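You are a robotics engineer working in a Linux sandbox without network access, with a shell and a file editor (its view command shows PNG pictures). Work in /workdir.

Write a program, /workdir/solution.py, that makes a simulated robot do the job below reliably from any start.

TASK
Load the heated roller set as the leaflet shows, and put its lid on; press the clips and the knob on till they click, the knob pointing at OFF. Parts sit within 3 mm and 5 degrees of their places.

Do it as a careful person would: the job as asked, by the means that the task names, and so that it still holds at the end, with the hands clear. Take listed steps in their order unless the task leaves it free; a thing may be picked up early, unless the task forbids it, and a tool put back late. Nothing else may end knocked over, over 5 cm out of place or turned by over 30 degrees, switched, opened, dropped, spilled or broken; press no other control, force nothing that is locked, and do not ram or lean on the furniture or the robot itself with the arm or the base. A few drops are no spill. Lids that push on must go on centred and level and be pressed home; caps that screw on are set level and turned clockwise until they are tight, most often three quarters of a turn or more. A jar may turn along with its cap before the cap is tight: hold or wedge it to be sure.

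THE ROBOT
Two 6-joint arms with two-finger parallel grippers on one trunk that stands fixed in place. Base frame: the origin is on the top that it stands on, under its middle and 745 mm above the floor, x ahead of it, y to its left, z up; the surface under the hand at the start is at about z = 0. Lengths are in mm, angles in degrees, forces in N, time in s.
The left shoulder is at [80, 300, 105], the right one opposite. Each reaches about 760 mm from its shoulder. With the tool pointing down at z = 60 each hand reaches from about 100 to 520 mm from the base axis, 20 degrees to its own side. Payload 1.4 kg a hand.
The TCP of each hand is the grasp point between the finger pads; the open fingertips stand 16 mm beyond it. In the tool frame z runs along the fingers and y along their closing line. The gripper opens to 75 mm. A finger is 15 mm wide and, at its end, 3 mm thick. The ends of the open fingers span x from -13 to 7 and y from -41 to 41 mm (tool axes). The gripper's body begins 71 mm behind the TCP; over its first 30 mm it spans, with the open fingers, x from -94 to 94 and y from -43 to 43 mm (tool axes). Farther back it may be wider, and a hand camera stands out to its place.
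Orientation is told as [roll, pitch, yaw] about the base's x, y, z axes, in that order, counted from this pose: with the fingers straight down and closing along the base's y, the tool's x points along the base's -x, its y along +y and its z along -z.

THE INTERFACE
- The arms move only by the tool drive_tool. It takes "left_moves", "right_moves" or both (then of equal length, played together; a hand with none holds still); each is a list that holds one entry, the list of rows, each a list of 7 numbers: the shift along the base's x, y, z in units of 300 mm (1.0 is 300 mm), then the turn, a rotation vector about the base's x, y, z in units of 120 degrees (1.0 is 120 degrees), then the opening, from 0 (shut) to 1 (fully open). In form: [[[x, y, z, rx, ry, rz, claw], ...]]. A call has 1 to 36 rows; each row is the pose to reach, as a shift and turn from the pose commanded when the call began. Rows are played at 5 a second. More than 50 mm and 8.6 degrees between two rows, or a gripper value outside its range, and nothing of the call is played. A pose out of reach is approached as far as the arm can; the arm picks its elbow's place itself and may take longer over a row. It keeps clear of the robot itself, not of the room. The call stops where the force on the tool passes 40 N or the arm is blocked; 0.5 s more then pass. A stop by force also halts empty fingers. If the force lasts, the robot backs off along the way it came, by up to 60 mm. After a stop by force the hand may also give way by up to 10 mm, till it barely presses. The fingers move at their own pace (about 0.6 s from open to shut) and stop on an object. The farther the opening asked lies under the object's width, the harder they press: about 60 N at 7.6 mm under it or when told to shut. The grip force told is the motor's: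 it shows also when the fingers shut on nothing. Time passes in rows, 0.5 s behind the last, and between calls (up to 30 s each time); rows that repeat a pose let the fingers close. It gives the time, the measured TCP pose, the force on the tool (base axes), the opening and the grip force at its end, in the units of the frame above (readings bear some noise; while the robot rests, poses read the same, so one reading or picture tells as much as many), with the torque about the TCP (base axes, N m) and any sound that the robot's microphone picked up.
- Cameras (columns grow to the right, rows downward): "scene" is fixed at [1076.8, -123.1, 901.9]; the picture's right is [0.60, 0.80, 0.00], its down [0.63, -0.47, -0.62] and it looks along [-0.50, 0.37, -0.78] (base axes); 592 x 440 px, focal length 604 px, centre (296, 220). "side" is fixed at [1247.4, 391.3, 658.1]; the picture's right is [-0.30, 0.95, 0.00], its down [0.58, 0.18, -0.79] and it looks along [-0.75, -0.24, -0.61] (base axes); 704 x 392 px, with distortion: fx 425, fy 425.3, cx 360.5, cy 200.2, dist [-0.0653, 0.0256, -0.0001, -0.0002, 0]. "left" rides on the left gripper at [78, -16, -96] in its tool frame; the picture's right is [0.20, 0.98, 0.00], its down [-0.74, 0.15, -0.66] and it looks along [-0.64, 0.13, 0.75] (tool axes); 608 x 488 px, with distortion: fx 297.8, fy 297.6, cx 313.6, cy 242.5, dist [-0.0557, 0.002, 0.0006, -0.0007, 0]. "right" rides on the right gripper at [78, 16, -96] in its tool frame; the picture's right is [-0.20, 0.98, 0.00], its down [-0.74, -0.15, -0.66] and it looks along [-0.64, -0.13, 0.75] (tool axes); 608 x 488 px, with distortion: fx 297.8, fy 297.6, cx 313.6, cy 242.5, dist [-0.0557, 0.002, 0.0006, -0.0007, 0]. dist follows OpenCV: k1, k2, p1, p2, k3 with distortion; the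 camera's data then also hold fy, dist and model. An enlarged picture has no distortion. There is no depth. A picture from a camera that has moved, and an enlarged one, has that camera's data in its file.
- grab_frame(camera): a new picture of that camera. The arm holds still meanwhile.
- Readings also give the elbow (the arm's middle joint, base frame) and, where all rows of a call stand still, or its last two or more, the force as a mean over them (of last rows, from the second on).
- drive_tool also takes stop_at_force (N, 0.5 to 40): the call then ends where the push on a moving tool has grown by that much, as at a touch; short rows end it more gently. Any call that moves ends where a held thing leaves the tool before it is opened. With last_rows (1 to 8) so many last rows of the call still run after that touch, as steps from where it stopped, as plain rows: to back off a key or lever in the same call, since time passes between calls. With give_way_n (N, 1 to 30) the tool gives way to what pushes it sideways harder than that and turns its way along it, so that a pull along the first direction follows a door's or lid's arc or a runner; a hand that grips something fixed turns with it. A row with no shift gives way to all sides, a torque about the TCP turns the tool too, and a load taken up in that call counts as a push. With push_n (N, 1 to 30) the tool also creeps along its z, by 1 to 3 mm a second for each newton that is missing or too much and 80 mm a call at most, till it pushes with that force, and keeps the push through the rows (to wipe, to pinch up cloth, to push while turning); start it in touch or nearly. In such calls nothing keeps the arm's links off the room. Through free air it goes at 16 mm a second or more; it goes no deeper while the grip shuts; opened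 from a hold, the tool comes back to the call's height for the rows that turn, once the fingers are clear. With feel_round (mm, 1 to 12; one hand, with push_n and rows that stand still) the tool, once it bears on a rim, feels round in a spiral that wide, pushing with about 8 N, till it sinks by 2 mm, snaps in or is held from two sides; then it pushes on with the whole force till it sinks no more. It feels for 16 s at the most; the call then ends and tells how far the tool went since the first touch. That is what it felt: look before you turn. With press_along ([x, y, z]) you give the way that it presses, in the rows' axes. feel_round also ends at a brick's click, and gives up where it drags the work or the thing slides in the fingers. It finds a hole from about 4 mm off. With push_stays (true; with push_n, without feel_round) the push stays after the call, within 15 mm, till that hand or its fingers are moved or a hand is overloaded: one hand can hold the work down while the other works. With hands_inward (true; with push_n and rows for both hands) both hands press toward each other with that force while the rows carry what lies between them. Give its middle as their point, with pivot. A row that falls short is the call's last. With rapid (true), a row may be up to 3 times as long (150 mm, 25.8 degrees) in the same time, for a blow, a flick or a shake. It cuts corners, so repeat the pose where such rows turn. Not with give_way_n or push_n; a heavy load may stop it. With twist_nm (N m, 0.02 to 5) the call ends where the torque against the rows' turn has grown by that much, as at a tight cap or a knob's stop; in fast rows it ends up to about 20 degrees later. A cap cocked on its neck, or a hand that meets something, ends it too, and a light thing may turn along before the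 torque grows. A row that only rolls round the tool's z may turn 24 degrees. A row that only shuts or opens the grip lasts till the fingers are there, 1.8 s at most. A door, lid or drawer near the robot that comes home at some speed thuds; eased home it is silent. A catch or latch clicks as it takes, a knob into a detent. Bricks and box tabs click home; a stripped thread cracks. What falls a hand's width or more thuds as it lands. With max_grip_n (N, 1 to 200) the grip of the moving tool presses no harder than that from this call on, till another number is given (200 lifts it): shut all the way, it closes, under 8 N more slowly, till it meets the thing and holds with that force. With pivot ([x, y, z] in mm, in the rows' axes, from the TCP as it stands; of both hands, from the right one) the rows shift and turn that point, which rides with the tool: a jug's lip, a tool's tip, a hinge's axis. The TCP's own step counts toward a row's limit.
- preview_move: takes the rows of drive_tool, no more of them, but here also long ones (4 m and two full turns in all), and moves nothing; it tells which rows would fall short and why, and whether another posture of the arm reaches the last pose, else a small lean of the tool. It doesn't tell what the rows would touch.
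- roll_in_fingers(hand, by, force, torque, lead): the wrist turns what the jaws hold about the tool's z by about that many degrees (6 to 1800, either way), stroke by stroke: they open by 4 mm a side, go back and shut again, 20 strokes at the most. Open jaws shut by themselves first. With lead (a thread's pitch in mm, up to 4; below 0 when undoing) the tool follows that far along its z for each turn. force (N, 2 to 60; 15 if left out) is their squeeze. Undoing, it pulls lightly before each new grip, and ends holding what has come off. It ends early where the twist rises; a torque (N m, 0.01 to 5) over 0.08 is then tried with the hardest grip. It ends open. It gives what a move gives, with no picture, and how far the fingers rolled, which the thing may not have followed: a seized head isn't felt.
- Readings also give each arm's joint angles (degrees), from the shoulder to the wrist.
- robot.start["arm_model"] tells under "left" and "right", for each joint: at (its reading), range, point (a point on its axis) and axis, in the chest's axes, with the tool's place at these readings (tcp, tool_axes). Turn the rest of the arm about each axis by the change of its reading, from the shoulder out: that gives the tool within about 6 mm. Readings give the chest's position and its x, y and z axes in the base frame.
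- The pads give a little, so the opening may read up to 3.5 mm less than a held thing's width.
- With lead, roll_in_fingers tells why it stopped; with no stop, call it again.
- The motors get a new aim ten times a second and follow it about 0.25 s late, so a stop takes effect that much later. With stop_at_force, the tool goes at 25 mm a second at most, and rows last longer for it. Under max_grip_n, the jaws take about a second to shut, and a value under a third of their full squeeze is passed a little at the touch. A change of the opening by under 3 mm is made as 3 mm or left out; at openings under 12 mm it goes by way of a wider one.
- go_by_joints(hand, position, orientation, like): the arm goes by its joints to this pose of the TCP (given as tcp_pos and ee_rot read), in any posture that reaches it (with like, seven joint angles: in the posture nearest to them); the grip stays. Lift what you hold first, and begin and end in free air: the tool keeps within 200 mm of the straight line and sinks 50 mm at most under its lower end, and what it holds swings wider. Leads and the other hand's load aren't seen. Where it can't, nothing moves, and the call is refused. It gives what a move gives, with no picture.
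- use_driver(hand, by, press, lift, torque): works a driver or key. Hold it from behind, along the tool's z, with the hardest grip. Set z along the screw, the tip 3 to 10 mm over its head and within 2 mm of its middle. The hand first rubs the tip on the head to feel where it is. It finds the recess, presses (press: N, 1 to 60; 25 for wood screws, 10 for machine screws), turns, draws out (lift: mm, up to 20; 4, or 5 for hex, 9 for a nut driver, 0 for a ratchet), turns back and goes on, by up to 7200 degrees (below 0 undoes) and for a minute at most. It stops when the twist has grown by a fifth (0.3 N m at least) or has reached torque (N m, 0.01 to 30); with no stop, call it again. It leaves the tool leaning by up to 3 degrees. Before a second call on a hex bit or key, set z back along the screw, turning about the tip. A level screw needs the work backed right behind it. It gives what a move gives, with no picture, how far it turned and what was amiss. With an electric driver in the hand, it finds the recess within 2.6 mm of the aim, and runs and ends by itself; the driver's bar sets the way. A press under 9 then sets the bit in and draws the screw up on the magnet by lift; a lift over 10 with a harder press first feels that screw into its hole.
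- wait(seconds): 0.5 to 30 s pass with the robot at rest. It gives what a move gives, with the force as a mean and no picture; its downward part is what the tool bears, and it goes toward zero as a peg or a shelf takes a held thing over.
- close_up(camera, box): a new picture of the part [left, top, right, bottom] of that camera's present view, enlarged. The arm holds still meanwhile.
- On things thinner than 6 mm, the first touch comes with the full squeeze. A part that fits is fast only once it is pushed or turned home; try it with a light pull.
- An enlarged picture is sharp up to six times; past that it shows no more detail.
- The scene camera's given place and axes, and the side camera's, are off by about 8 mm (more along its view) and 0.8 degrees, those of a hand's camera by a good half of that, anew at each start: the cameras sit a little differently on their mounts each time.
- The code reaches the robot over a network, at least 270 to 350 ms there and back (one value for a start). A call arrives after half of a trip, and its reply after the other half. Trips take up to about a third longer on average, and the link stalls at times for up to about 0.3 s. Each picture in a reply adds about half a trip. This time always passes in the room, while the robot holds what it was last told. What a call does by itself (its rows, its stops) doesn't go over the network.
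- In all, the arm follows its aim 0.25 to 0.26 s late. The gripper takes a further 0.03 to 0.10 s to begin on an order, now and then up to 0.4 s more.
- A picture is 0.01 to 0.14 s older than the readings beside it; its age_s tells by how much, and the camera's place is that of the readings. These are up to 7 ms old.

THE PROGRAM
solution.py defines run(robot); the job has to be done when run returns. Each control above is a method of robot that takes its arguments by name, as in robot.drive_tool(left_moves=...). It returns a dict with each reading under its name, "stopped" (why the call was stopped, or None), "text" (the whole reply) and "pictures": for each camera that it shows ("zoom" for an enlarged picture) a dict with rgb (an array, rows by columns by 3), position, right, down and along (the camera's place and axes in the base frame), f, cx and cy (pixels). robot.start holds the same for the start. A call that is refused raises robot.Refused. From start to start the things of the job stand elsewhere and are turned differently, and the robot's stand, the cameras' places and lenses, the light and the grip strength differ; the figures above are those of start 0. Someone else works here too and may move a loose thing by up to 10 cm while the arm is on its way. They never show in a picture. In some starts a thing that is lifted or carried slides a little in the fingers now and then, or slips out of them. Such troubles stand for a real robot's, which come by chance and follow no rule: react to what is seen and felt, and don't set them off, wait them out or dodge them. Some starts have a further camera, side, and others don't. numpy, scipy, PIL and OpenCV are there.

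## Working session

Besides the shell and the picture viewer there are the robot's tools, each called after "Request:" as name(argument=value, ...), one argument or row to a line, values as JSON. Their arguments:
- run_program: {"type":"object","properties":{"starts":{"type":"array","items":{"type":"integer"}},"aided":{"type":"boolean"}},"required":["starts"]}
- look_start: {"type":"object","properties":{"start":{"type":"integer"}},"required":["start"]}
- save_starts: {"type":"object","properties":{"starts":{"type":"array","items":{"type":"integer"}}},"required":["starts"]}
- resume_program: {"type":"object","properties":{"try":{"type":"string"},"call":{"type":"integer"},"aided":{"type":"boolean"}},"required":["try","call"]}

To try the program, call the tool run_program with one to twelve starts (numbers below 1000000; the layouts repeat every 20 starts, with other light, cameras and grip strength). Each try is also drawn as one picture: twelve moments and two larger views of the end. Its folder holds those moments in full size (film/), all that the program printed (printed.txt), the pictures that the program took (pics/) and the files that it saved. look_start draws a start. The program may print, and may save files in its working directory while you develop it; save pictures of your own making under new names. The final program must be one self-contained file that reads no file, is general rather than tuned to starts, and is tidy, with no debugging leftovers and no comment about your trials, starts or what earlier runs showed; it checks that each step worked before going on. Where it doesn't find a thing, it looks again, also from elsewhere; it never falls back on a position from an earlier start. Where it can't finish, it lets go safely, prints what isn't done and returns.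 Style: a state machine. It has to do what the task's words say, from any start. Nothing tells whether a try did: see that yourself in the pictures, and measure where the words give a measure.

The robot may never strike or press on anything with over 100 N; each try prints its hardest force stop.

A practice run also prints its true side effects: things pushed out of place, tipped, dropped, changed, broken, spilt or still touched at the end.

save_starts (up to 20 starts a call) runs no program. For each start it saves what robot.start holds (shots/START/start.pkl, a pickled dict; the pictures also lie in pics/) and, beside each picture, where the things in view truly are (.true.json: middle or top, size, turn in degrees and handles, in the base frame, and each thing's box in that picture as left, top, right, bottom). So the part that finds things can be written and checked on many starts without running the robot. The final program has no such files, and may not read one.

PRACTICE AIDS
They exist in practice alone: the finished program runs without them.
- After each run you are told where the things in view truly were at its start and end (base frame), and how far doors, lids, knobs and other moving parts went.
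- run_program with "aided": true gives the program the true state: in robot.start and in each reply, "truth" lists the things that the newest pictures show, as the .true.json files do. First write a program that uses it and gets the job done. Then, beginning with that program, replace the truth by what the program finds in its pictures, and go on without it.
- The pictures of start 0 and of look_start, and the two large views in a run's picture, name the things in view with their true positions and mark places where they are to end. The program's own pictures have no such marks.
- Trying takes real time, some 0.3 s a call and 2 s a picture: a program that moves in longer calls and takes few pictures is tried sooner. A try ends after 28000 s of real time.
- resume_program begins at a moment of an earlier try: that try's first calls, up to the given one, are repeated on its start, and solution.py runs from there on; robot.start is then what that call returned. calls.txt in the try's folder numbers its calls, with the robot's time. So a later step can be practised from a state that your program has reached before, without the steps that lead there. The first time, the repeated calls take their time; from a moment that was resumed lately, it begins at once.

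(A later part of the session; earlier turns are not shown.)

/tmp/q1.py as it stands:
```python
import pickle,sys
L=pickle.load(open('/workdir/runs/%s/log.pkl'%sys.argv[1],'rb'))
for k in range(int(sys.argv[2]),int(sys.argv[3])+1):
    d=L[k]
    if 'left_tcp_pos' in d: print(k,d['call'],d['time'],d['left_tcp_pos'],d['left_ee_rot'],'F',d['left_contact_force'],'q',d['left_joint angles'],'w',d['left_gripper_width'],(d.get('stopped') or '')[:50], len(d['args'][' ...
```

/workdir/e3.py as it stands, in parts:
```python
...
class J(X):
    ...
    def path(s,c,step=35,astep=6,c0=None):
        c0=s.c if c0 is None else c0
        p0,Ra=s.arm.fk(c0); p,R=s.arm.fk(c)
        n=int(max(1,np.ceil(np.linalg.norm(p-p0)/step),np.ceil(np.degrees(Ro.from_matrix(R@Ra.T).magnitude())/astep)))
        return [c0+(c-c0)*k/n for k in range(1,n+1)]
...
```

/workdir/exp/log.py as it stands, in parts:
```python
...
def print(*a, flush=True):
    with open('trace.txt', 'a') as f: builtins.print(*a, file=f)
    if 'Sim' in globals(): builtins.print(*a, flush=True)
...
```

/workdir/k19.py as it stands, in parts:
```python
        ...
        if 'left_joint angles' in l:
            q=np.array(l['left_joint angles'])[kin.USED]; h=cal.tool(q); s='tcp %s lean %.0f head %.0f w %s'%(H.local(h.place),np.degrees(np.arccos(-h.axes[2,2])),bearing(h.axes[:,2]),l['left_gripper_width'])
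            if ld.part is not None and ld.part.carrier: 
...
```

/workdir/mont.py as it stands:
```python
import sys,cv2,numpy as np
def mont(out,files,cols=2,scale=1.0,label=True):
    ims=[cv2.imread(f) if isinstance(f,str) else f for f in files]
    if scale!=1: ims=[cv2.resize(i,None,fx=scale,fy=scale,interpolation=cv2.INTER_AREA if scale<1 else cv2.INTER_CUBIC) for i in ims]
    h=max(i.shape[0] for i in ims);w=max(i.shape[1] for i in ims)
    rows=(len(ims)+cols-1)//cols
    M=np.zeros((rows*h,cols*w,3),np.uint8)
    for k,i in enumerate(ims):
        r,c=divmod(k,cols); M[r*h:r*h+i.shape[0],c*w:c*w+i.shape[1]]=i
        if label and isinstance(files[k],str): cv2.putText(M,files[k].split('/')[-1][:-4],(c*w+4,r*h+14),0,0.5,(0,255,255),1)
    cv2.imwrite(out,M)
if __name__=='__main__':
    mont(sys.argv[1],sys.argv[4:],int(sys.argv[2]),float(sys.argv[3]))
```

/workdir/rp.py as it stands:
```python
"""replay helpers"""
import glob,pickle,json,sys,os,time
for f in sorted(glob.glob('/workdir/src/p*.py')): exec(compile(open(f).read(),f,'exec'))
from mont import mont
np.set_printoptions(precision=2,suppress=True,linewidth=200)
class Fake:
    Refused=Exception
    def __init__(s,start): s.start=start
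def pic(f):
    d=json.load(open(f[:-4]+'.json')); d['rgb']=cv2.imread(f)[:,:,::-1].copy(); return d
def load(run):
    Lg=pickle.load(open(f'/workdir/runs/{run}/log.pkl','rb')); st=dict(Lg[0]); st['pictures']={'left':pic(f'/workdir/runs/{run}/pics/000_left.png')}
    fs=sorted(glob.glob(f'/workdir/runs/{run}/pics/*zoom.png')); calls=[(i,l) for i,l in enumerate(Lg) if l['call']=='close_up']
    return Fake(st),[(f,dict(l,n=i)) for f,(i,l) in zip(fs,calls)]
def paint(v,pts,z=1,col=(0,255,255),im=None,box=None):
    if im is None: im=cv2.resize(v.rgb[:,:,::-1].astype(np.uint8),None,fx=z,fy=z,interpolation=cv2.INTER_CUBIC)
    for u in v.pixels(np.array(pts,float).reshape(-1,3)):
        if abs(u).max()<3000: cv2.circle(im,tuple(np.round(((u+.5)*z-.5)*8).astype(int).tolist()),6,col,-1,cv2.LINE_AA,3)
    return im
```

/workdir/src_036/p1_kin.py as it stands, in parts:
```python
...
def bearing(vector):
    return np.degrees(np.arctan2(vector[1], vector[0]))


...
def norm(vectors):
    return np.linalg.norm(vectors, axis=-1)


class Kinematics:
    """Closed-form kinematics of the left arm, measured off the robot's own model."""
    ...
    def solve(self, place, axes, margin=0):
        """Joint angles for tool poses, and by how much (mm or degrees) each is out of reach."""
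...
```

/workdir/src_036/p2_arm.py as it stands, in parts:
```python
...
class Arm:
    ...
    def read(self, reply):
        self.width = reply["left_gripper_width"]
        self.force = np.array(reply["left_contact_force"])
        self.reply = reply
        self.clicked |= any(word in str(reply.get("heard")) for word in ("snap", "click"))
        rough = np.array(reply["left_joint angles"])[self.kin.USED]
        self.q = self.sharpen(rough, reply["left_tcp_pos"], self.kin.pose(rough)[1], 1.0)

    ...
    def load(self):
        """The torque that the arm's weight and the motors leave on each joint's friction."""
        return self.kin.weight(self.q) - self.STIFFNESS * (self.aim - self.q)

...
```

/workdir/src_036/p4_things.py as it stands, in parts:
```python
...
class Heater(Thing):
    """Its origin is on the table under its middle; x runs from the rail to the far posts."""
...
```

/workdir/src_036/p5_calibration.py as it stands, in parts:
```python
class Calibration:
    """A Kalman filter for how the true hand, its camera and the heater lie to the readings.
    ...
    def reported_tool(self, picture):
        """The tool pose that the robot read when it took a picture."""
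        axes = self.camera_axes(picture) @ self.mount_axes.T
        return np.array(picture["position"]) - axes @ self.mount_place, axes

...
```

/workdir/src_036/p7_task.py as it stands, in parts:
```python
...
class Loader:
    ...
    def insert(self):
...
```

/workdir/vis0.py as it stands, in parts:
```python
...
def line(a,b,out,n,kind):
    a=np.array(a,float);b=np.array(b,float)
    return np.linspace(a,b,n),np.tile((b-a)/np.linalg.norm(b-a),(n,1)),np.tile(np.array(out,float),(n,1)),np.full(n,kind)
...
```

```bash
cd /workdir; md5sum solution.py final_036.py; cat ends.py; cat knobang.py; ls runs/036_start124; cat runs/036_start124/printed.txt
```

```text
df3df1e96e55eae92decae605110ead5  solution.py
df3df1e96e55eae92decae605110ead5  final_036.py
import sys,glob,json,re,cv2,numpy as np
from mont import mont
ks,ls=[],[]
for d in sorted(glob.glob('runs/%s_*'%sys.argv[1]),key=lambda d:int(d.split('start')[1])):
    js=sorted(glob.glob(d+'/pics/*_zoom.json'),key=lambda f:int(re.findall(r'(\d+)_zoom',f)[0]))
    fs=[json.load(open(j)) for j in js]; key=[k for k in fs[0] if k.startswith('f')][0]; f=np.array([x[key] for x in fs])
    k=np.flatnonzero(f>1.3*f.min())[-1]
    for out,i in ((ks,k),(ls,-1)):
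        im=cv2.imread(js[i][:-4]+'png'); im=cv2.resize(im,(400,320),interpolation=cv2.INTER_AREA)
        cv2.putText(im,d.split('_')[1],(4,16),0,0.6,(0,255,255),2); out.append(im)
mont('/tmp/knobs.png',ks,4,0.8); mont('/tmp/lids.png',ls,4,1.0)
# angle between the knob's line and the way from the knob's axis to the red mark, from the program's last close picture
import sys,glob,json,re,cv2,numpy as np
for d in sorted(glob.glob('runs/%s_*'%sys.argv[1]),key=lambda d:int(d.split('start')[1])):
    js=sorted(glob.glob(d+'/pics/*_zoom.json'),key=lambda f:int(re.findall(r'(\d+)_zoom',f)[0]))
    cs=[json.load(open(j)) for j in js]; f=np.array([c['f'] for c in cs]); k=np.flatnonzero(f>1.3*f.min())[-1]; c=cs[k]
    im=cv2.GaussianBlur(cv2.imread(js[k][:-4]+'png'),(0,0),1.2).astype(float); B,G,R=im.transpose(2,0,1)
    def on(mask,z):
        v,u=np.nonzero(mask); r=np.outer((u+.5-c['cx'])/c['f'],c['right'])+np.outer((v+.5-c['cy'])/c['f'],c['down'])+c['along']
        return (c['position']+r*((z-c['position'][2])/r[:,2])[:,None])[:,:2]
    def biggest(m):
        n,l,s,_=cv2.connectedComponentsWithStats(m.astype(np.uint8)); return l==1+s[1:,4].argmax()
    red=biggest((R>2.2*G)&(R>40)); g=im.mean(2); h,w=g.shape
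    dark=biggest(cv2.morphologyEx(((B>0.9*R*np.median(B)/np.median(R)*1.12)&(g<0.8*np.median(g))).astype(np.uint8),cv2.MORPH_OPEN,np.ones((15,15))))
    hull=cv2.fillConvexPoly(np.zeros((h,w),np.uint8),cv2.convexHull(cv2.findNonZero(dark.astype(np.uint8))),1)
    line=biggest((cv2.erode(hull,np.ones((9,9)))>0)&(g>1.45*np.median(g[dark])))
    P=on(line,69.6); T=on(red,51.2); ax=np.linalg.svd(P-P.mean(0))[2][0]
    tri=cv2.minEnclosingTriangle(np.float32(T[:,None]-T.mean(0)))[1][:,0]; ax*=np.sign(ax@(T.mean(0)-P.mean(0)))
    tip=tri[(tri@ax).argmin()]; base=np.delete(tri,(tri@ax).argmin(),0); b=base[0]-base[1]; n=np.array([b[1],-b[0]]); n*=np.sign(n@ax)
    a=lambda v:np.degrees(np.arctan2(v[1],v[0])); centre=P.mean(0)-6.5*ax
    print(d[9:],'line-to-mark %.1f  line-to-normal of its base %.1f'%(a(ax)-a(T.mean(0)-centre),a(ax)-a(n)))
calls.txt
film
film.png
pics
printed.txt
solution.py
align: the hand does not come to its place
approach: things are not where they were
verify: the arm was stopped: a pose was out of reach
verify: the clip is not on its seat
search: the heater is not where it was
align: the hand does not come to its place
align: the hand does not come to its place
align: the hand does not come to its place
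align: the hand does not come to its place
align: the hand does not come to its place
align: the hand does not come to its place
align: the hand does not come to its place
align: the hand does not come to its place
align: the hand does not come to its place
Not done: clip, clip, clip, clip, knob, lid
```

```bash
cd /workdir && python3 ends.py 036; python3 knobang.py 036 2>&1 | tail -14; head -5 runs/036_start124/calls.txt | cut -c1-300; wc -l runs/036_start124/calls.txt; ls runs/036_start124/pics | wc -l; ls runs/036_start124/pics | head -4; ls runs/036_start124/film
```

```text
start116 line-to-mark -3.9  line-to-normal of its base -6.6
start117 line-to-mark 1.5  line-to-normal of its base 2.1
start118 line-to-mark -1.0  line-to-normal of its base 1.6
start119 line-to-mark 0.5  line-to-normal of its base 1.4
start120 line-to-mark 38.6  line-to-normal of its base 47.8
start121 line-to-mark 1.7  line-to-normal of its base 1.6
start122 line-to-mark 2.9  line-to-normal of its base 1.7
start123 line-to-mark 0.3  line-to-normal of its base 6.4
start124 line-to-mark -65.3  line-to-normal of its base 47.1
start125 line-to-mark 1.3  line-to-normal of its base 3.9
start126 line-to-mark 0.8  line-to-normal of its base 2.9
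start127 line-to-mark 0.5  line-to-normal of its base -1.6
1 2.2 s drive_tool
2 3.3 s go_by_joints
3 6.4 s drive_tool
4 6.8 s close_up
5 10.7 s drive_tool
574 runs/036_start124/calls.txt
322
000_left.json
000_left.png
000_right.json
000_right.png
00_0s.png
01_57s.png
02_100s.png
03_158s.png
04_229s.png
05_319s.png
06_394s.png
07_545s.png
08_751s.png
09_994s.png
10_1103s.png
11_1244s.png
```

View /tmp/knobs.png

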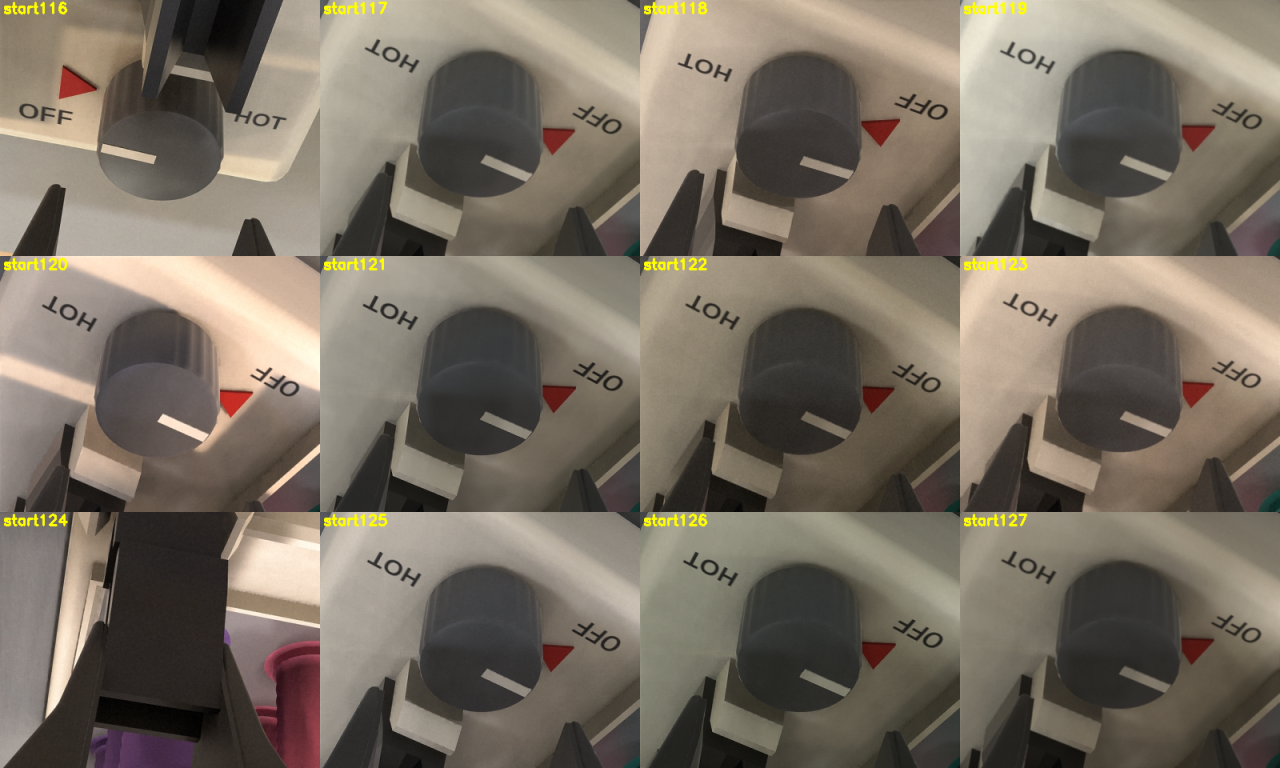

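View /tmp/lids.png

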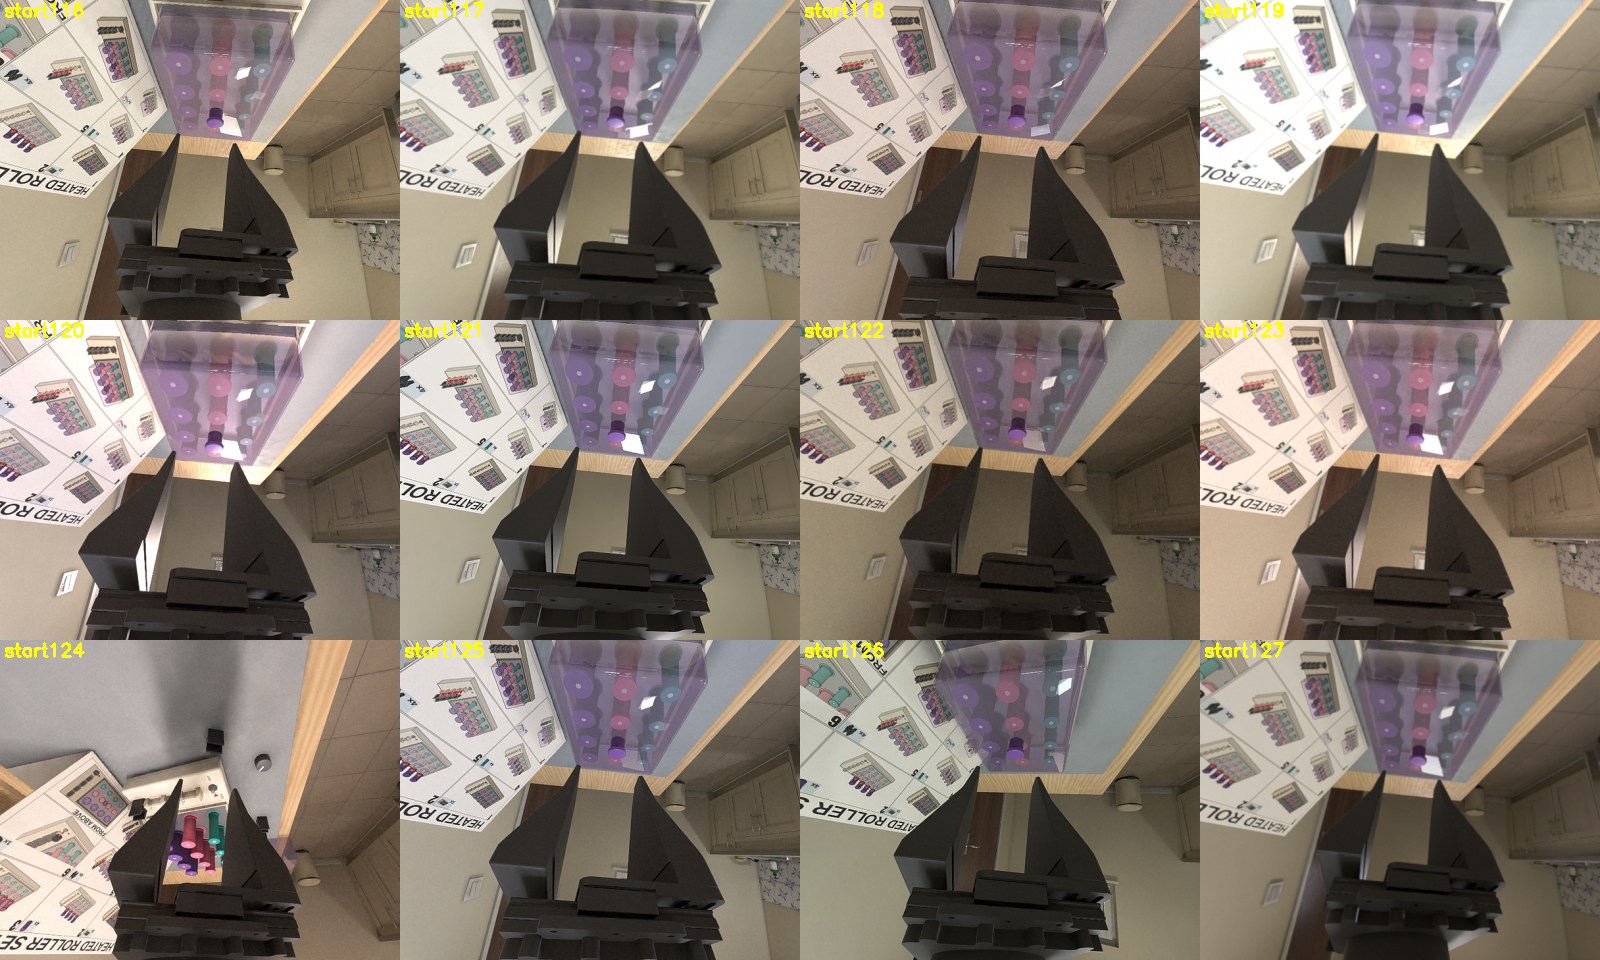

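```bash
cd /workdir && python3 - <<'EOF'
import glob,json,re,cv2,numpy as np
for s in (120,121,116):
    d='runs/036_start%d'%s
    js=sorted(glob.glob(d+'/pics/*_zoom.json'),key=lambda f:int(re.findall(r'(\d+)_zoom',f)[0]))
    cs=[json.load(open(j)) for j in js]; f=np.array([c['f'] for c in cs]); k=np.flatnonzero(f>1.3*f.min())[-1]; c=cs[k]
    im=cv2.GaussianBlur(cv2.imread(js[k][:-4]+'png'),(0,0),1.2).astype(float); B,G,R=im.transpose(2,0,1); g=im.mean(2); h,w=g.shape
    def on(mask,z):
        v,u=np.nonzero(mask); r=np.outer((u+.5-c['cx'])/c['f'],c['right'])+np.outer((v+.5-c['cy'])/c['f'],c['down'])+c['along']
        return (c['position']+r*((z-c['position'][2])/r[:,2])[:,None])[:,:2]
    def biggest(m):
        n,l,st,_=cv2.connectedComponentsWithStats(m.astype(np.uint8)); return l==1+st[1:,4].argmax()
    red=biggest((R>2.2*G)&(R>40))
    seed={120:(183,171),121:(505-320,171),116:(128,155)}[s]; seed=(int(seed[0]*w/320),int(seed[1]*h/256))
    top=cv2.morphologyEx(g,cv2.MORPH_TOPHAT,np.ones((31,31)))
    n,l=cv2.connectedComponents((top>0.6*top[seed[1],seed[0]]).astype(np.uint8)); line=l==l[seed[1],seed[0]]
    yy,xx=np.mgrid[:h,:w]; line&=np.hypot(xx-seed[0],yy-seed[1])<42
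    P=on(line,69.6); T=on(red,51.2); ax=np.linalg.svd(P-P.mean(0))[2][0]; ax*=np.sign(ax@(T.mean(0)-P.mean(0)))
    a=lambda v:np.degrees(np.arctan2(v[1],v[0])); centre=P.mean(0)-6.5*ax
    print(s,line.sum(),'line-to-mark %.1f'%(a(ax)-a(T.mean(0)-centre)))
EOF
awk 'NR>=296 && NR<=400' runs/036_start124/calls.txt | tr '\n' '|' | sed 's/drive_tool/d/g; s/close_up/PIC/g; s/ s / /g'; cat runs/036_start124/pics/$(ls runs/036_start124/pics | grep zoom.json | head -1); ls runs/036_start124/pics | grep zoom.png | sed -n '1,3p;80,130p' | tr '\n' ' '
```

```text
120 1438 line-to-mark -0.2
121 1451 line-to-mark 1.0
116 1300 line-to-mark -4.3
296 672.0 d|297 672.4 PIC|298 678.0 d|299 678.5 PIC|300 681.5 d|301 681.9 PIC|302 684.1 d|303 686.1 d|304 688.0 d|305 689.3 d|306 691.8 d|307 696.2 d|308 696.6 PIC|309 699.5 d|310 700.0 PIC|311 702.4 d|312 704.3 d|313 706.2 d|314 708.2 d|315 710.1 d|316 711.9 d|317 713.9 d|318 716.0 d|319 718.6 d|320 719.9 d|321 722.3 d|322 722.7 PIC|323 727.4 d|324 727.8 PIC|325 731.0 d|326 731.6 PIC|327 733.8 d|328 735.0 d|329 737.5 d|330 741.5 d|331 741.9 PIC|332 744.9 d|333 745.4 PIC|334 747.7 d|335 749.6 d|336 751.5 d|337 754.0 d|338 755.3 d|339 757.6 d|340 758.0 PIC|341 763.2 d|342 763.7 PIC|343 766.6 d|344 767.1 PIC|345 769.2 d|346 771.1 d|347 772.4 d|348 774.9 d|349 779.2 d|350 779.6 PIC|351 782.3 d|352 782.8 PIC|353 785.1 d|354 787.0 d|355 789.8 d|356 791.2 d|357 793.5 d|358 793.9 PIC|359 797.6 d|360 798.0 PIC|361 801.2 d|362 801.6 PIC|363 803.3 d|364 805.9 d|365 810.2 d|366 810.6 PIC|367 811.3 PIC|368 813.9 d|369 814.3 PIC|370 815.0 PIC|371 817.1 d|372 819.1 d|373 821.0 d|374 823.1 d|375 825.4 d|376 826.7 d|377 829.0 d|378 831.3 d|379 831.7 PIC|380 832.4 PIC|381 834.7 d|382 836.6 d|383 838.5 d|384 841.0 d|385 842.4 d|386 844.3 d|387 846.3 d|388 848.2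 d|389 850.1 d|390 852.9 d|391 854.5 d|392 856.8 d|393 857.3 PIC|394 859.2 d|395 860.9 d|396 862.8 d|397 863.1 PIC|398 865.6 d|399 866.7 go_by_joints|400 871.0 d|{"position": [332.3, 183.1, 253.0], "right": [0.1619, 0.9834, -0.082], "down": [0.4602, -0.0017, 0.8878], "along": [0.8729, -0.1814, -0.4529], "f": 262.7, "cx": 313.9, "cy": 242.3, "age_s": 0.018}005_zoom.png 007_zoom.png 010_zoom.png 341_zoom.png 343_zoom.png 350_zoom.png 352_zoom.png 365_zoom.png 367_zoom.png 369_zoom.png 374_zoom.png 376_zoom.png 384_zoom.png 386_zoom.png 388_zoom.png 394_zoom.png 396_zoom.png 403_zoom.png 405_zoom.png 407_zoom.png 411_zoom.png 412_zoom.png 414_zoom.png 415_zoom.png 424_zoom.png 425_zoom.png 439_zoom.png 443_zoom.png 447_zoom.png 449_zoom.png 452_zoom.png 456_zoom.png 458_zoom.png 460_zoom.png 464_zoom.png 466_zoom.png 468_zoom.png 471_zoom.png 473_zoom.png 475_zoom.png 477_zoom.png 479_zoom.png 482_zoom.png 484_zoom.png 489_zoom.png 490_zoom.png 492_zoom.png 493_zoom.png 503_zoom.png 504_zoom.png 506_zoom.png 507_zoom.png 518_zoom.png 519_zoom.png 
```

View /workdir/runs/036_start124/film.png

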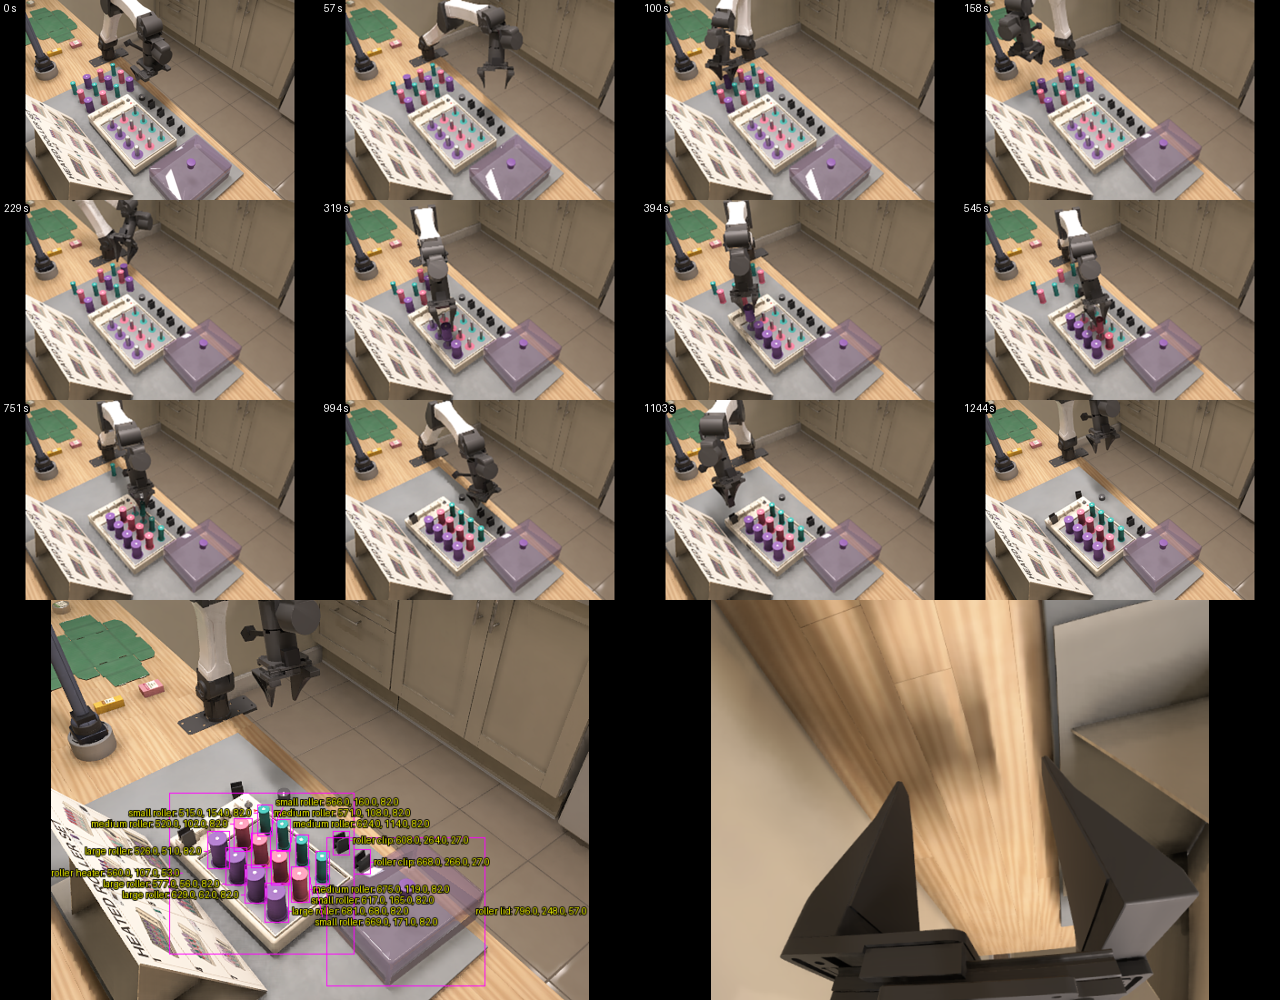

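```bash
cd /workdir && python3 - <<'EOF'
import glob,json,re,cv2,numpy as np
from mont import mont
d='runs/036_start124/pics/'
ims=[]
for n in (403,405,407,411,412,414,415,424,425,439,443,447,449,452,456,458):
    im=cv2.imread(d+'%03d_zoom.png'%n); c=json.load(open(d+'%03d_zoom.json'%n)); im=cv2.resize(im,(400,320),interpolation=cv2.INTER_AREA)
    cv2.putText(im,str(n),(4,16),0,0.6,(0,255,255),2); ims.append(im); print(n,c['position'],c['along'],c['f'])
mont('/tmp/a.png',ims,4,1.0)
EOF
awk 'NR>=400 && NR<=450' runs/036_start124/calls.txt | tr '\n' '|' | sed 's/drive_tool/d/g; s/close_up/PIC/g; s/ s / /g'; ls runs/036_start124/pics | grep -v zoom | head -20
```

```text
403 [401.8, 187.9, 222.2] [0.8889, -0.1978, -0.4131] 262.7
405 [383.2, 248.9, 150.4] [0.8573, 0.0722, -0.5098] 262.7
407 [380.7, 244.3, 113.3] [0.8517, 0.1094, -0.5126] 262.7
411 [320.2, 13.9, 204.9] [0.8345, 0.1381, -0.5335] 262.7
412 [320.2, 13.9, 205.0] [0.8345, 0.1381, -0.5334] 1249.6
414 [333.1, 14.0, 192.7] [0.8195, 0.1525, -0.5525] 262.7
415 [333.1, 14.0, 192.8] [0.8196, 0.1524, -0.5523] 1260.8
424 [335.5, 18.1, 195.1] [0.8029, 0.1283, -0.5821] 262.7
425 [335.5, 18.1, 195.1] [0.803, 0.1283, -0.582] 1104.6
439 [397.8, -31.8, 270.2] [0.9865, 0.0067, -0.1637] 262.7
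443 [403.8, -39.5, 276.5] [0.9933, -0.0018, -0.1154] 262.7
447 [323.1, 129.3, 237.3] [0.6496, -0.6084, -0.456] 262.7
449 [319.8, 23.8, 210.4] [0.8825, 0.0257, -0.4695] 262.7
452 [319.8, 24.1, 210.1] [0.8823, 0.0237, -0.47] 262.7
456 [373.3, 188.1, 176.9] [0.4336, -0.8561, -0.2811] 262.7
458 [375.9, 154.9, 231.8] [0.8996, -0.241, -0.3641] 262.7
400 871.0 d|401 871.4 PIC|402 876.0 d|403 876.4 PIC|404 879.4 d|405 879.8 PIC|406 881.9 d|407 884.0 d|408 888.4 d|409 888.8 PIC|410 896.6 d|411 897.0 PIC|412 900.4 d|413 900.9 PIC|414 902.6 d|415 904.5 d|416 907.7 d|417 908.1 PIC|418 915.2 d|419 915.6 PIC|420 922.9 d|421 923.3 PIC|422 928.9 d|423 929.3 PIC|424 936.6 d|425 937.0 PIC|426 945.0 d|427 945.4 PIC|428 951.8 d|429 952.3 PIC|430 960.3 d|431 960.7 PIC|432 994.2 d|433 994.7 PIC|434 997.6 d|435 998.0 PIC|436 1000.3 d|437 1001.6 d|438 1004.1 d|439 1010.3 d|440 1010.8 PIC|441 1011.5 PIC|442 1014.1 d|443 1014.5 PIC|444 1015.2 PIC|445 1017.2 d|446 1019.2 d|447 1021.0 d|448 1023.0 d|449 1024.8 d|450 1026.8 d|000_left.json
000_left.png
000_right.json
000_right.png
000_scene.json
000_scene.png
000_side.json
000_side.png
```

View /tmp/a.png

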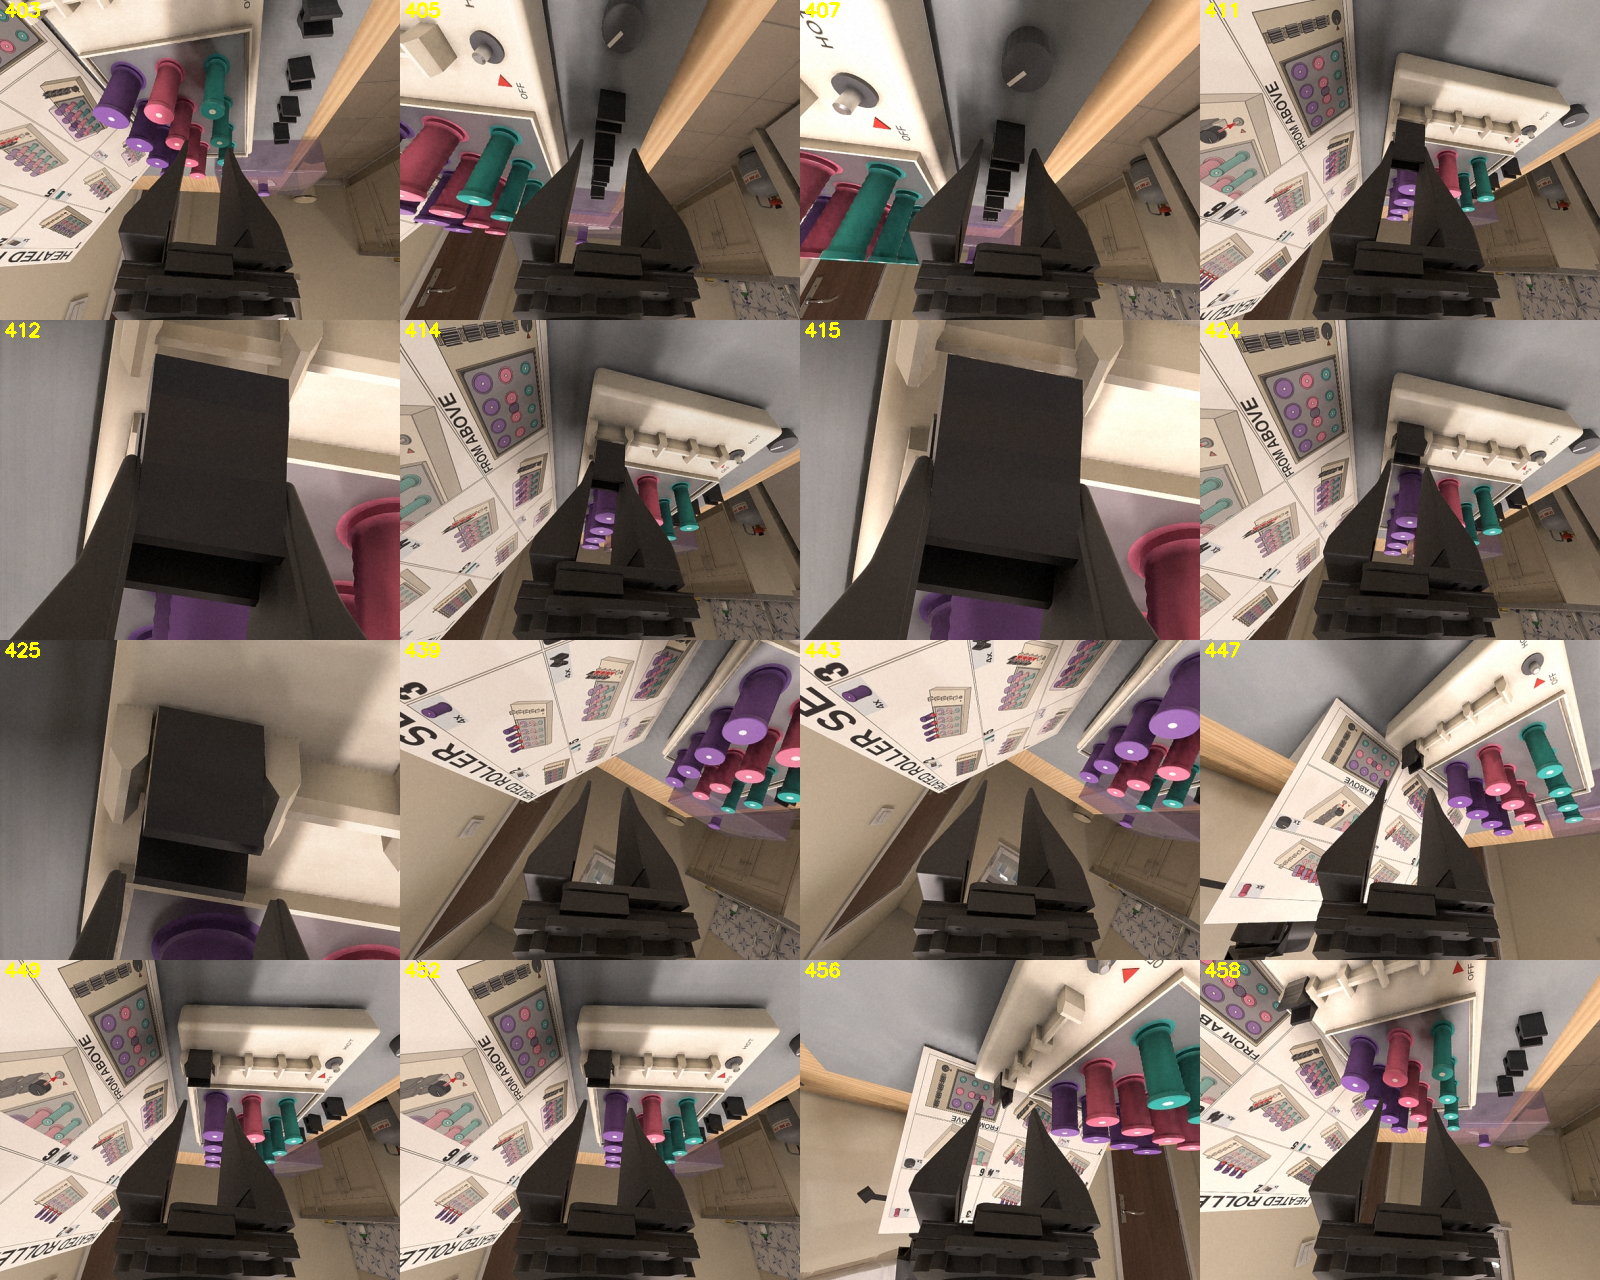

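```bash
cd /workdir && cat > k41.py <<'EOF'
import glob,re,pickle,sys
import numpy as np
np.set_printoptions(precision=1,suppress=True,linewidth=200)
rows=[]
for d in sorted(glob.glob('runs/03[0245]_start*')):
    try: L=pickle.load(open(d+'/log.pkl','rb')); T=open(d+'/trace.txt').read()
    except Exception: continue
    st=[(int(a),b) for a,b in re.findall(r'^\[(\d+) \d+s\] (\w+)',T,re.M)]
    for (k,n),(k2,n2) in zip(st,st[1:]):
        if n!='press': continue
        ks=[i for i in range(k+1,k2+1) if 'left_tcp_pos' in L[i]]
        g=[i for i in ks if L[i]['call']=='drive_tool' and L[i]['args']['left_moves'][0][0][6]==0]
        if len(g)<3: continue
        p0=np.array(L[g[0]]['left_tcp_pos']); r=p0[:2]-[60,300]; r/=np.linalg.norm(r)
        rad=[(np.array(L[i]['left_tcp_pos'])-p0)[:2]@r for i in g[1:]]
        el=[L[i]['left_joint angles'][3] for i in g]
        rows.append((d[5:],g[0],len(g)-2,el[0],min(el),max(np.abs(rad)),rad[-1],len(L[g[-1]]['args']['left_moves'][0]),L[g[-1]]['time']-L[g[-2]]['time'],n2))
print(len(rows))
import collections
print(collections.Counter(r[2] for r in rows))
for r in rows:
    if r[2]>=4 or r[5]>5 or r[7]>7: print('%s call %d pushes %d elbow %.1f min %.1f radial max %.1f end %.1f unload rows %d time %.1f next %s'%r)
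print('elbow at slot 1', sorted(round(r[3]) for r in rows)[:60])
EOF
python3 k41.py | cut -c1-200; cat > /tmp/q4.py <<'EOF'
import sys; sys.path.insert(0,'/workdir')
from rp import *
st=pickle.load(open('/workdir/shots/4/start.pkl','rb')); kin=Kinematics(st); C=Calibration(kin,st,Heater())
for n in (414,424,439,443,447,449):
    c=json.load(open('/workdir/runs/036_start124/pics/%03d_zoom.json'%n)); p,R=C.reported_tool(c)
    q=kin.solve(p,R)[0]; print(n,np.round(p,1),'lean %.0f head %.0f'%(np.degrees(np.arccos(-R[2,2])),bearing(R[:,2])),np.round(q,1))
EOF
python3 /tmp/q4.py
```

```text
159
Counter({3: 65, 2: 60, 1: 28, 4: 6})
032_start84 call 418 pushes 4 elbow 79.4 min 79.2 radial max 5.0 end -0.4 unload rows 7 time 2.2 next release
032_start93 call 371 pushes 4 elbow 73.4 min 72.9 radial max 4.1 end 0.1 unload rows 7 time 2.3 next release
035_start11 call 475 pushes 4 elbow 72.2 min 72.2 radial max 3.1 end -0.2 unload rows 6 time 2.0 next release
035_start3 call 386 pushes 4 elbow 66.2 min 66.0 radial max 3.2 end -0.0 unload rows 7 time 2.2 next release
035_start5 call 389 pushes 4 elbow 63.7 min 63.5 radial max 3.0 end 0.1 unload rows 7 time 0.9 next recover
035_start7 call 435 pushes 4 elbow 76.5 min 76.5 radial max 4.5 end 0.2 unload rows 7 time 2.3 next release
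elbow at slot 1 [44, 54, 55, 56, 56, 56, 56, 56, 57, 57, 57, 58, 58, 58, 58, 58, 59, 59, 59, 59, 59, 59, 60, 60, 60, 60, 61, 61, 62, 62, 62, 62, 62, 62, 62, 62, 63, 64, 64, 64, 64, 64, 65, 65, 65, 65,
414 [433.5  32.6 120.5] lean 16 head -5 [35.2 39.7 51.3 75.  98.1 37.4]
424 [433.7  33.7 119.3] lean 14 head -9 [34.5 41.4 48.5 77.2 96.1 35.7]
439 [520.5 -32.7 246.4] lean 48 head -28 [34.6 43.8 26.3 62.4 95.1 38. ]
443 [527.5 -41.6 258.8] lean 51 head -28 [34.9 45.3 22.7 61.  95.1 38.2]
447 [402.9  54.4 176.9] lean 22 head -53 [ 34.4  25.3  61.8  71.8  82.9 -15.4]
449 [428.3  26.8 148.4] lean 22 head -12 [37.1 34.2 54.6 71.4 99.1 30.3]
```

```bash
cd /workdir && python3 - <<'EOF'
import glob,re,pickle,collections
C=collections.Counter(); ex={}
for f in sorted(glob.glob('runs/0[123][0-9]_start*/log.pkl')):
    try: L=pickle.load(open(f,'rb'))
    except Exception: continue
    for k,d in enumerate(L):
        if isinstance(d,dict) and d.get('call') in('drive_tool','go_by_joints') and 'text' in d:
            t=[l for l in d['text'].split('\n') if not re.match(r'(left|right)_|time:|chest|truth|heard',l)]
            t=re.sub(r'-?\d+(\.\d+)?','N',' / '.join(t))[:330]; C[t]+=1; ex.setdefault(t,(f[5:-8],k))
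for t,n in C.most_common(40): print(n,ex[t],t)
EOF
python3 /tmp/q1.py 035_start5 388 396; python3 /tmp/q1.py 035_start3 386 393
```

```text
29833 ('014_start14', 2) left joints allow a turn about the tool's z of: [N, N]
1527 ('025_start32', 245) left joints allow a turn about the tool's z of: [N, N] / stops so far: N, the hardest at N N
1447 ('025_start29', 479) left joints allow a turn about the tool's z of: [N, N] / stops so far: N
121 ('014_start14', 1) 
24 ('025_start30', 120) left hand out of reach, approached as far as the arm can: row N (row N: the arm would meet the robot's body; short by N mm and N degrees) / left joints allow a turn about the tool's z of: [N, N]
17 ('025_start32', 244) left joints allow a turn about the tool's z of: [N, N] / stops so far: N, the hardest at N N / stopped in row N (left hand): the force on the tool passed its limit at N N (the readings are from after the stop); the commanded pose is now the measured one
14 ('025_start29', 483) stops so far: N
14 ('025_start32', 248) stops so far: N, the hardest at N N
11 ('025_start36', 77) left joints allow a turn about the tool's z of: [N, N] / stopped in row N (left hand): the held thing left the tool; the commanded pose is now the measured one
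7 ('020_start19', 458) left joints allow a turn about the tool's z of: [N, N] / stops so far: N / stopped in row N (left hand): the arm was blocked; the commanded pose is now the measured one
7 ('025_start36', 359) left joints allow a turn about the tool's z of: [N, N] / stops so far: N / stopped in row N (left hand): the arm was blocked (hand on something outside); the commanded pose is now the measured one
3 ('025_start32', 224) left hand out of reach, approached as far as the arm can: row N (row N: joint N at its end (N is at the shoulder); short by N mm and N degrees) / left joints allow a turn about the tool's z of: [N, N]
3 ('035_start0', 234) left joints allow a turn about the tool's z of: [N, N] / the left forearm leant on something, up to N N
1 ('025_start32', 164) left hand out of reach, approached as far as the arm can: row N (row N: the arm is stretched; short by N mm and N degrees) / left joints allow a turn about the tool's z of: [N, N]
1 ('032_start85', 530) left joints allow a turn about the tool's z of: [N, N] / stops so far: N / stopped in row N (left hand): the held thing left the tool; the commanded pose is now the measured one
1 ('032_start87', 510) left hand out of reach, approached as far as the arm can: row N (row N: the arm can't take that pose from this posture; short by N mm and N degrees) / left joints allow a turn about the tool's z of: [N, N] / stops so far: N, the hardest at N N
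1 ('035_start0', 237) left joints allow a turn about the tool's z of: [N, N] / the left forearm leant on something, up to N N / stops so far: N / stopped in row N (left hand): the arm was blocked; the commanded pose is now the measured one
388 drive_tool 858.2 [424.3, 54.6, 93.9] [-1.9, -13.0, 4.3] F [-1.1, 2.3, -1.1] q [32.9, 35.7, 0.0, 63.8, 69.0, 96.3, 36.4] w 28.4  8
389 drive_tool 859.4 [424.2, 54.4, 93.9] [-1.9, -12.9, 4.3] F [-4.0, 2.0, -0.2] q [33.0, 35.7, 0.0, 63.7, 69.0, 96.3, 36.4] w 23.2  1
390 drive_tool 861.4 [424.4, 55.3, 91.8] [-1.5, -12.7, 4.2] F [1.8, -1.1, 11.9] q [32.9, 36.1, 0.0, 63.5, 69.3, 96.4, 36.4] w 23.2  6
391 drive_tool 863.2 [424.5, 56.2, 90.3] [-1.3, -12.5, 4.3] F [-1.7, 0.0, 18.9] q [32.8, 36.3, 0.0, 63.6, 69.3, 96.5, 36.3] w 23.2  5
392 drive_tool 865.0 [422.8, 57.1, 85.6] [-0.7, -11.9, 4.1] F [2.9, -1.2, 27.6] q [32.9, 36.7, 0.0, 64.0, 69.4, 96.6, 36.4] w 23.2  5
393 drive_tool 866.8 [422.6, 57.4, 81.5] [-0.3, -11.5, 4.0] F [-3.1, 2.1, 30.7] q [32.9, 37.1, 0.0, 64.2, 69.2, 96.6, 36.3] w 23.2  5
394 drive_tool 867.7 [424.8, 55.2, 91.2] [-1.6, -12.7, 4.3] F [-1.3, -0.4, 3.6] q [32.9, 36.1, 0.0, 63.6, 69.1, 96.4, 36.4] w 23.2 stopped in row 1 (left hand): the arm was blocked; 7
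395 drive_tool 869.2 [425.1, 55.5, 91.5] [-1.6, -12.7, 4.4] F [-1.7, 1.4, 1.0] q [32.8, 36.1, 0.0, 63.6, 69.1, 96.3, 36.4] w 29.2  1
396 drive_tool 871.8 [419.5, 58.4, 150.0] [-3.3, -14.8, 4.7] F [-2.8, 2.3, -0.7] q [32.9, 33.9, 0.0, 53.9, 78.4, 96.3, 36.4] w 29.2  9
386 drive_tool 845.4 [431.7, 83.6, 95.0] [0.3, -13.6, 3.8] F [-0.8, 0.1, -0.1] q [30.0, 34.0, 0.0, 66.2, 68.6, 97.8, 33.1] w 23.2  1
387 drive_tool 847.4 [431.1, 83.6, 93.4] [0.6, -13.3, 3.7] F [0.2, 0.1, 11.3] q [30.1, 34.3, 0.0, 66.1, 68.8, 97.8, 33.1] w 23.2  6
388 drive_tool 849.2 [430.9, 83.8, 91.9] [0.7, -13.1, 3.6] F [-2.6, 1.3, 19.2] q [30.1, 34.4, 0.0, 66.2, 68.8, 97.8, 33.1] w 23.2  5
389 drive_tool 851.0 [428.8, 84.3, 85.5] [1.4, -12.3, 3.4] F [-1.9, 1.7, 24.7] q [30.2, 35.1, 0.0, 66.6, 68.8, 97.9, 33.1] w 23.2  5
390 drive_tool 852.8 [428.7, 84.9, 83.7] [1.5, -11.9, 3.5] F [-3.5, 3.0, 31.1] q [30.1, 35.3, 0.0, 66.6, 68.9, 97.8, 33.1] w 23.2  5
391 drive_tool 855.0 [431.6, 83.5, 93.4] [0.5, -13.3, 3.8] F [-4.6, 1.9, -0.3] q [30.0, 34.3, 0.0, 66.0, 68.8, 97.8, 33.2] w 23.2  7
392 drive_tool 856.6 [431.8, 83.9, 93.5] [0.4, -13.3, 3.9] F [-2.6, 1.3, -0.9] q [30.0, 34.3, 0.0, 66.0, 68.8, 97.7, 33.2] w 28.1  1
393 drive_tool 858.6 [432.0, 84.6, 119.2] [0.4, -13.3, 3.9] F [-2.9, 1.7, -1.3] q [29.9, 35.1, 0.0, 58.9, 75.1, 97.7, 33.1] w 28.1  6
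```

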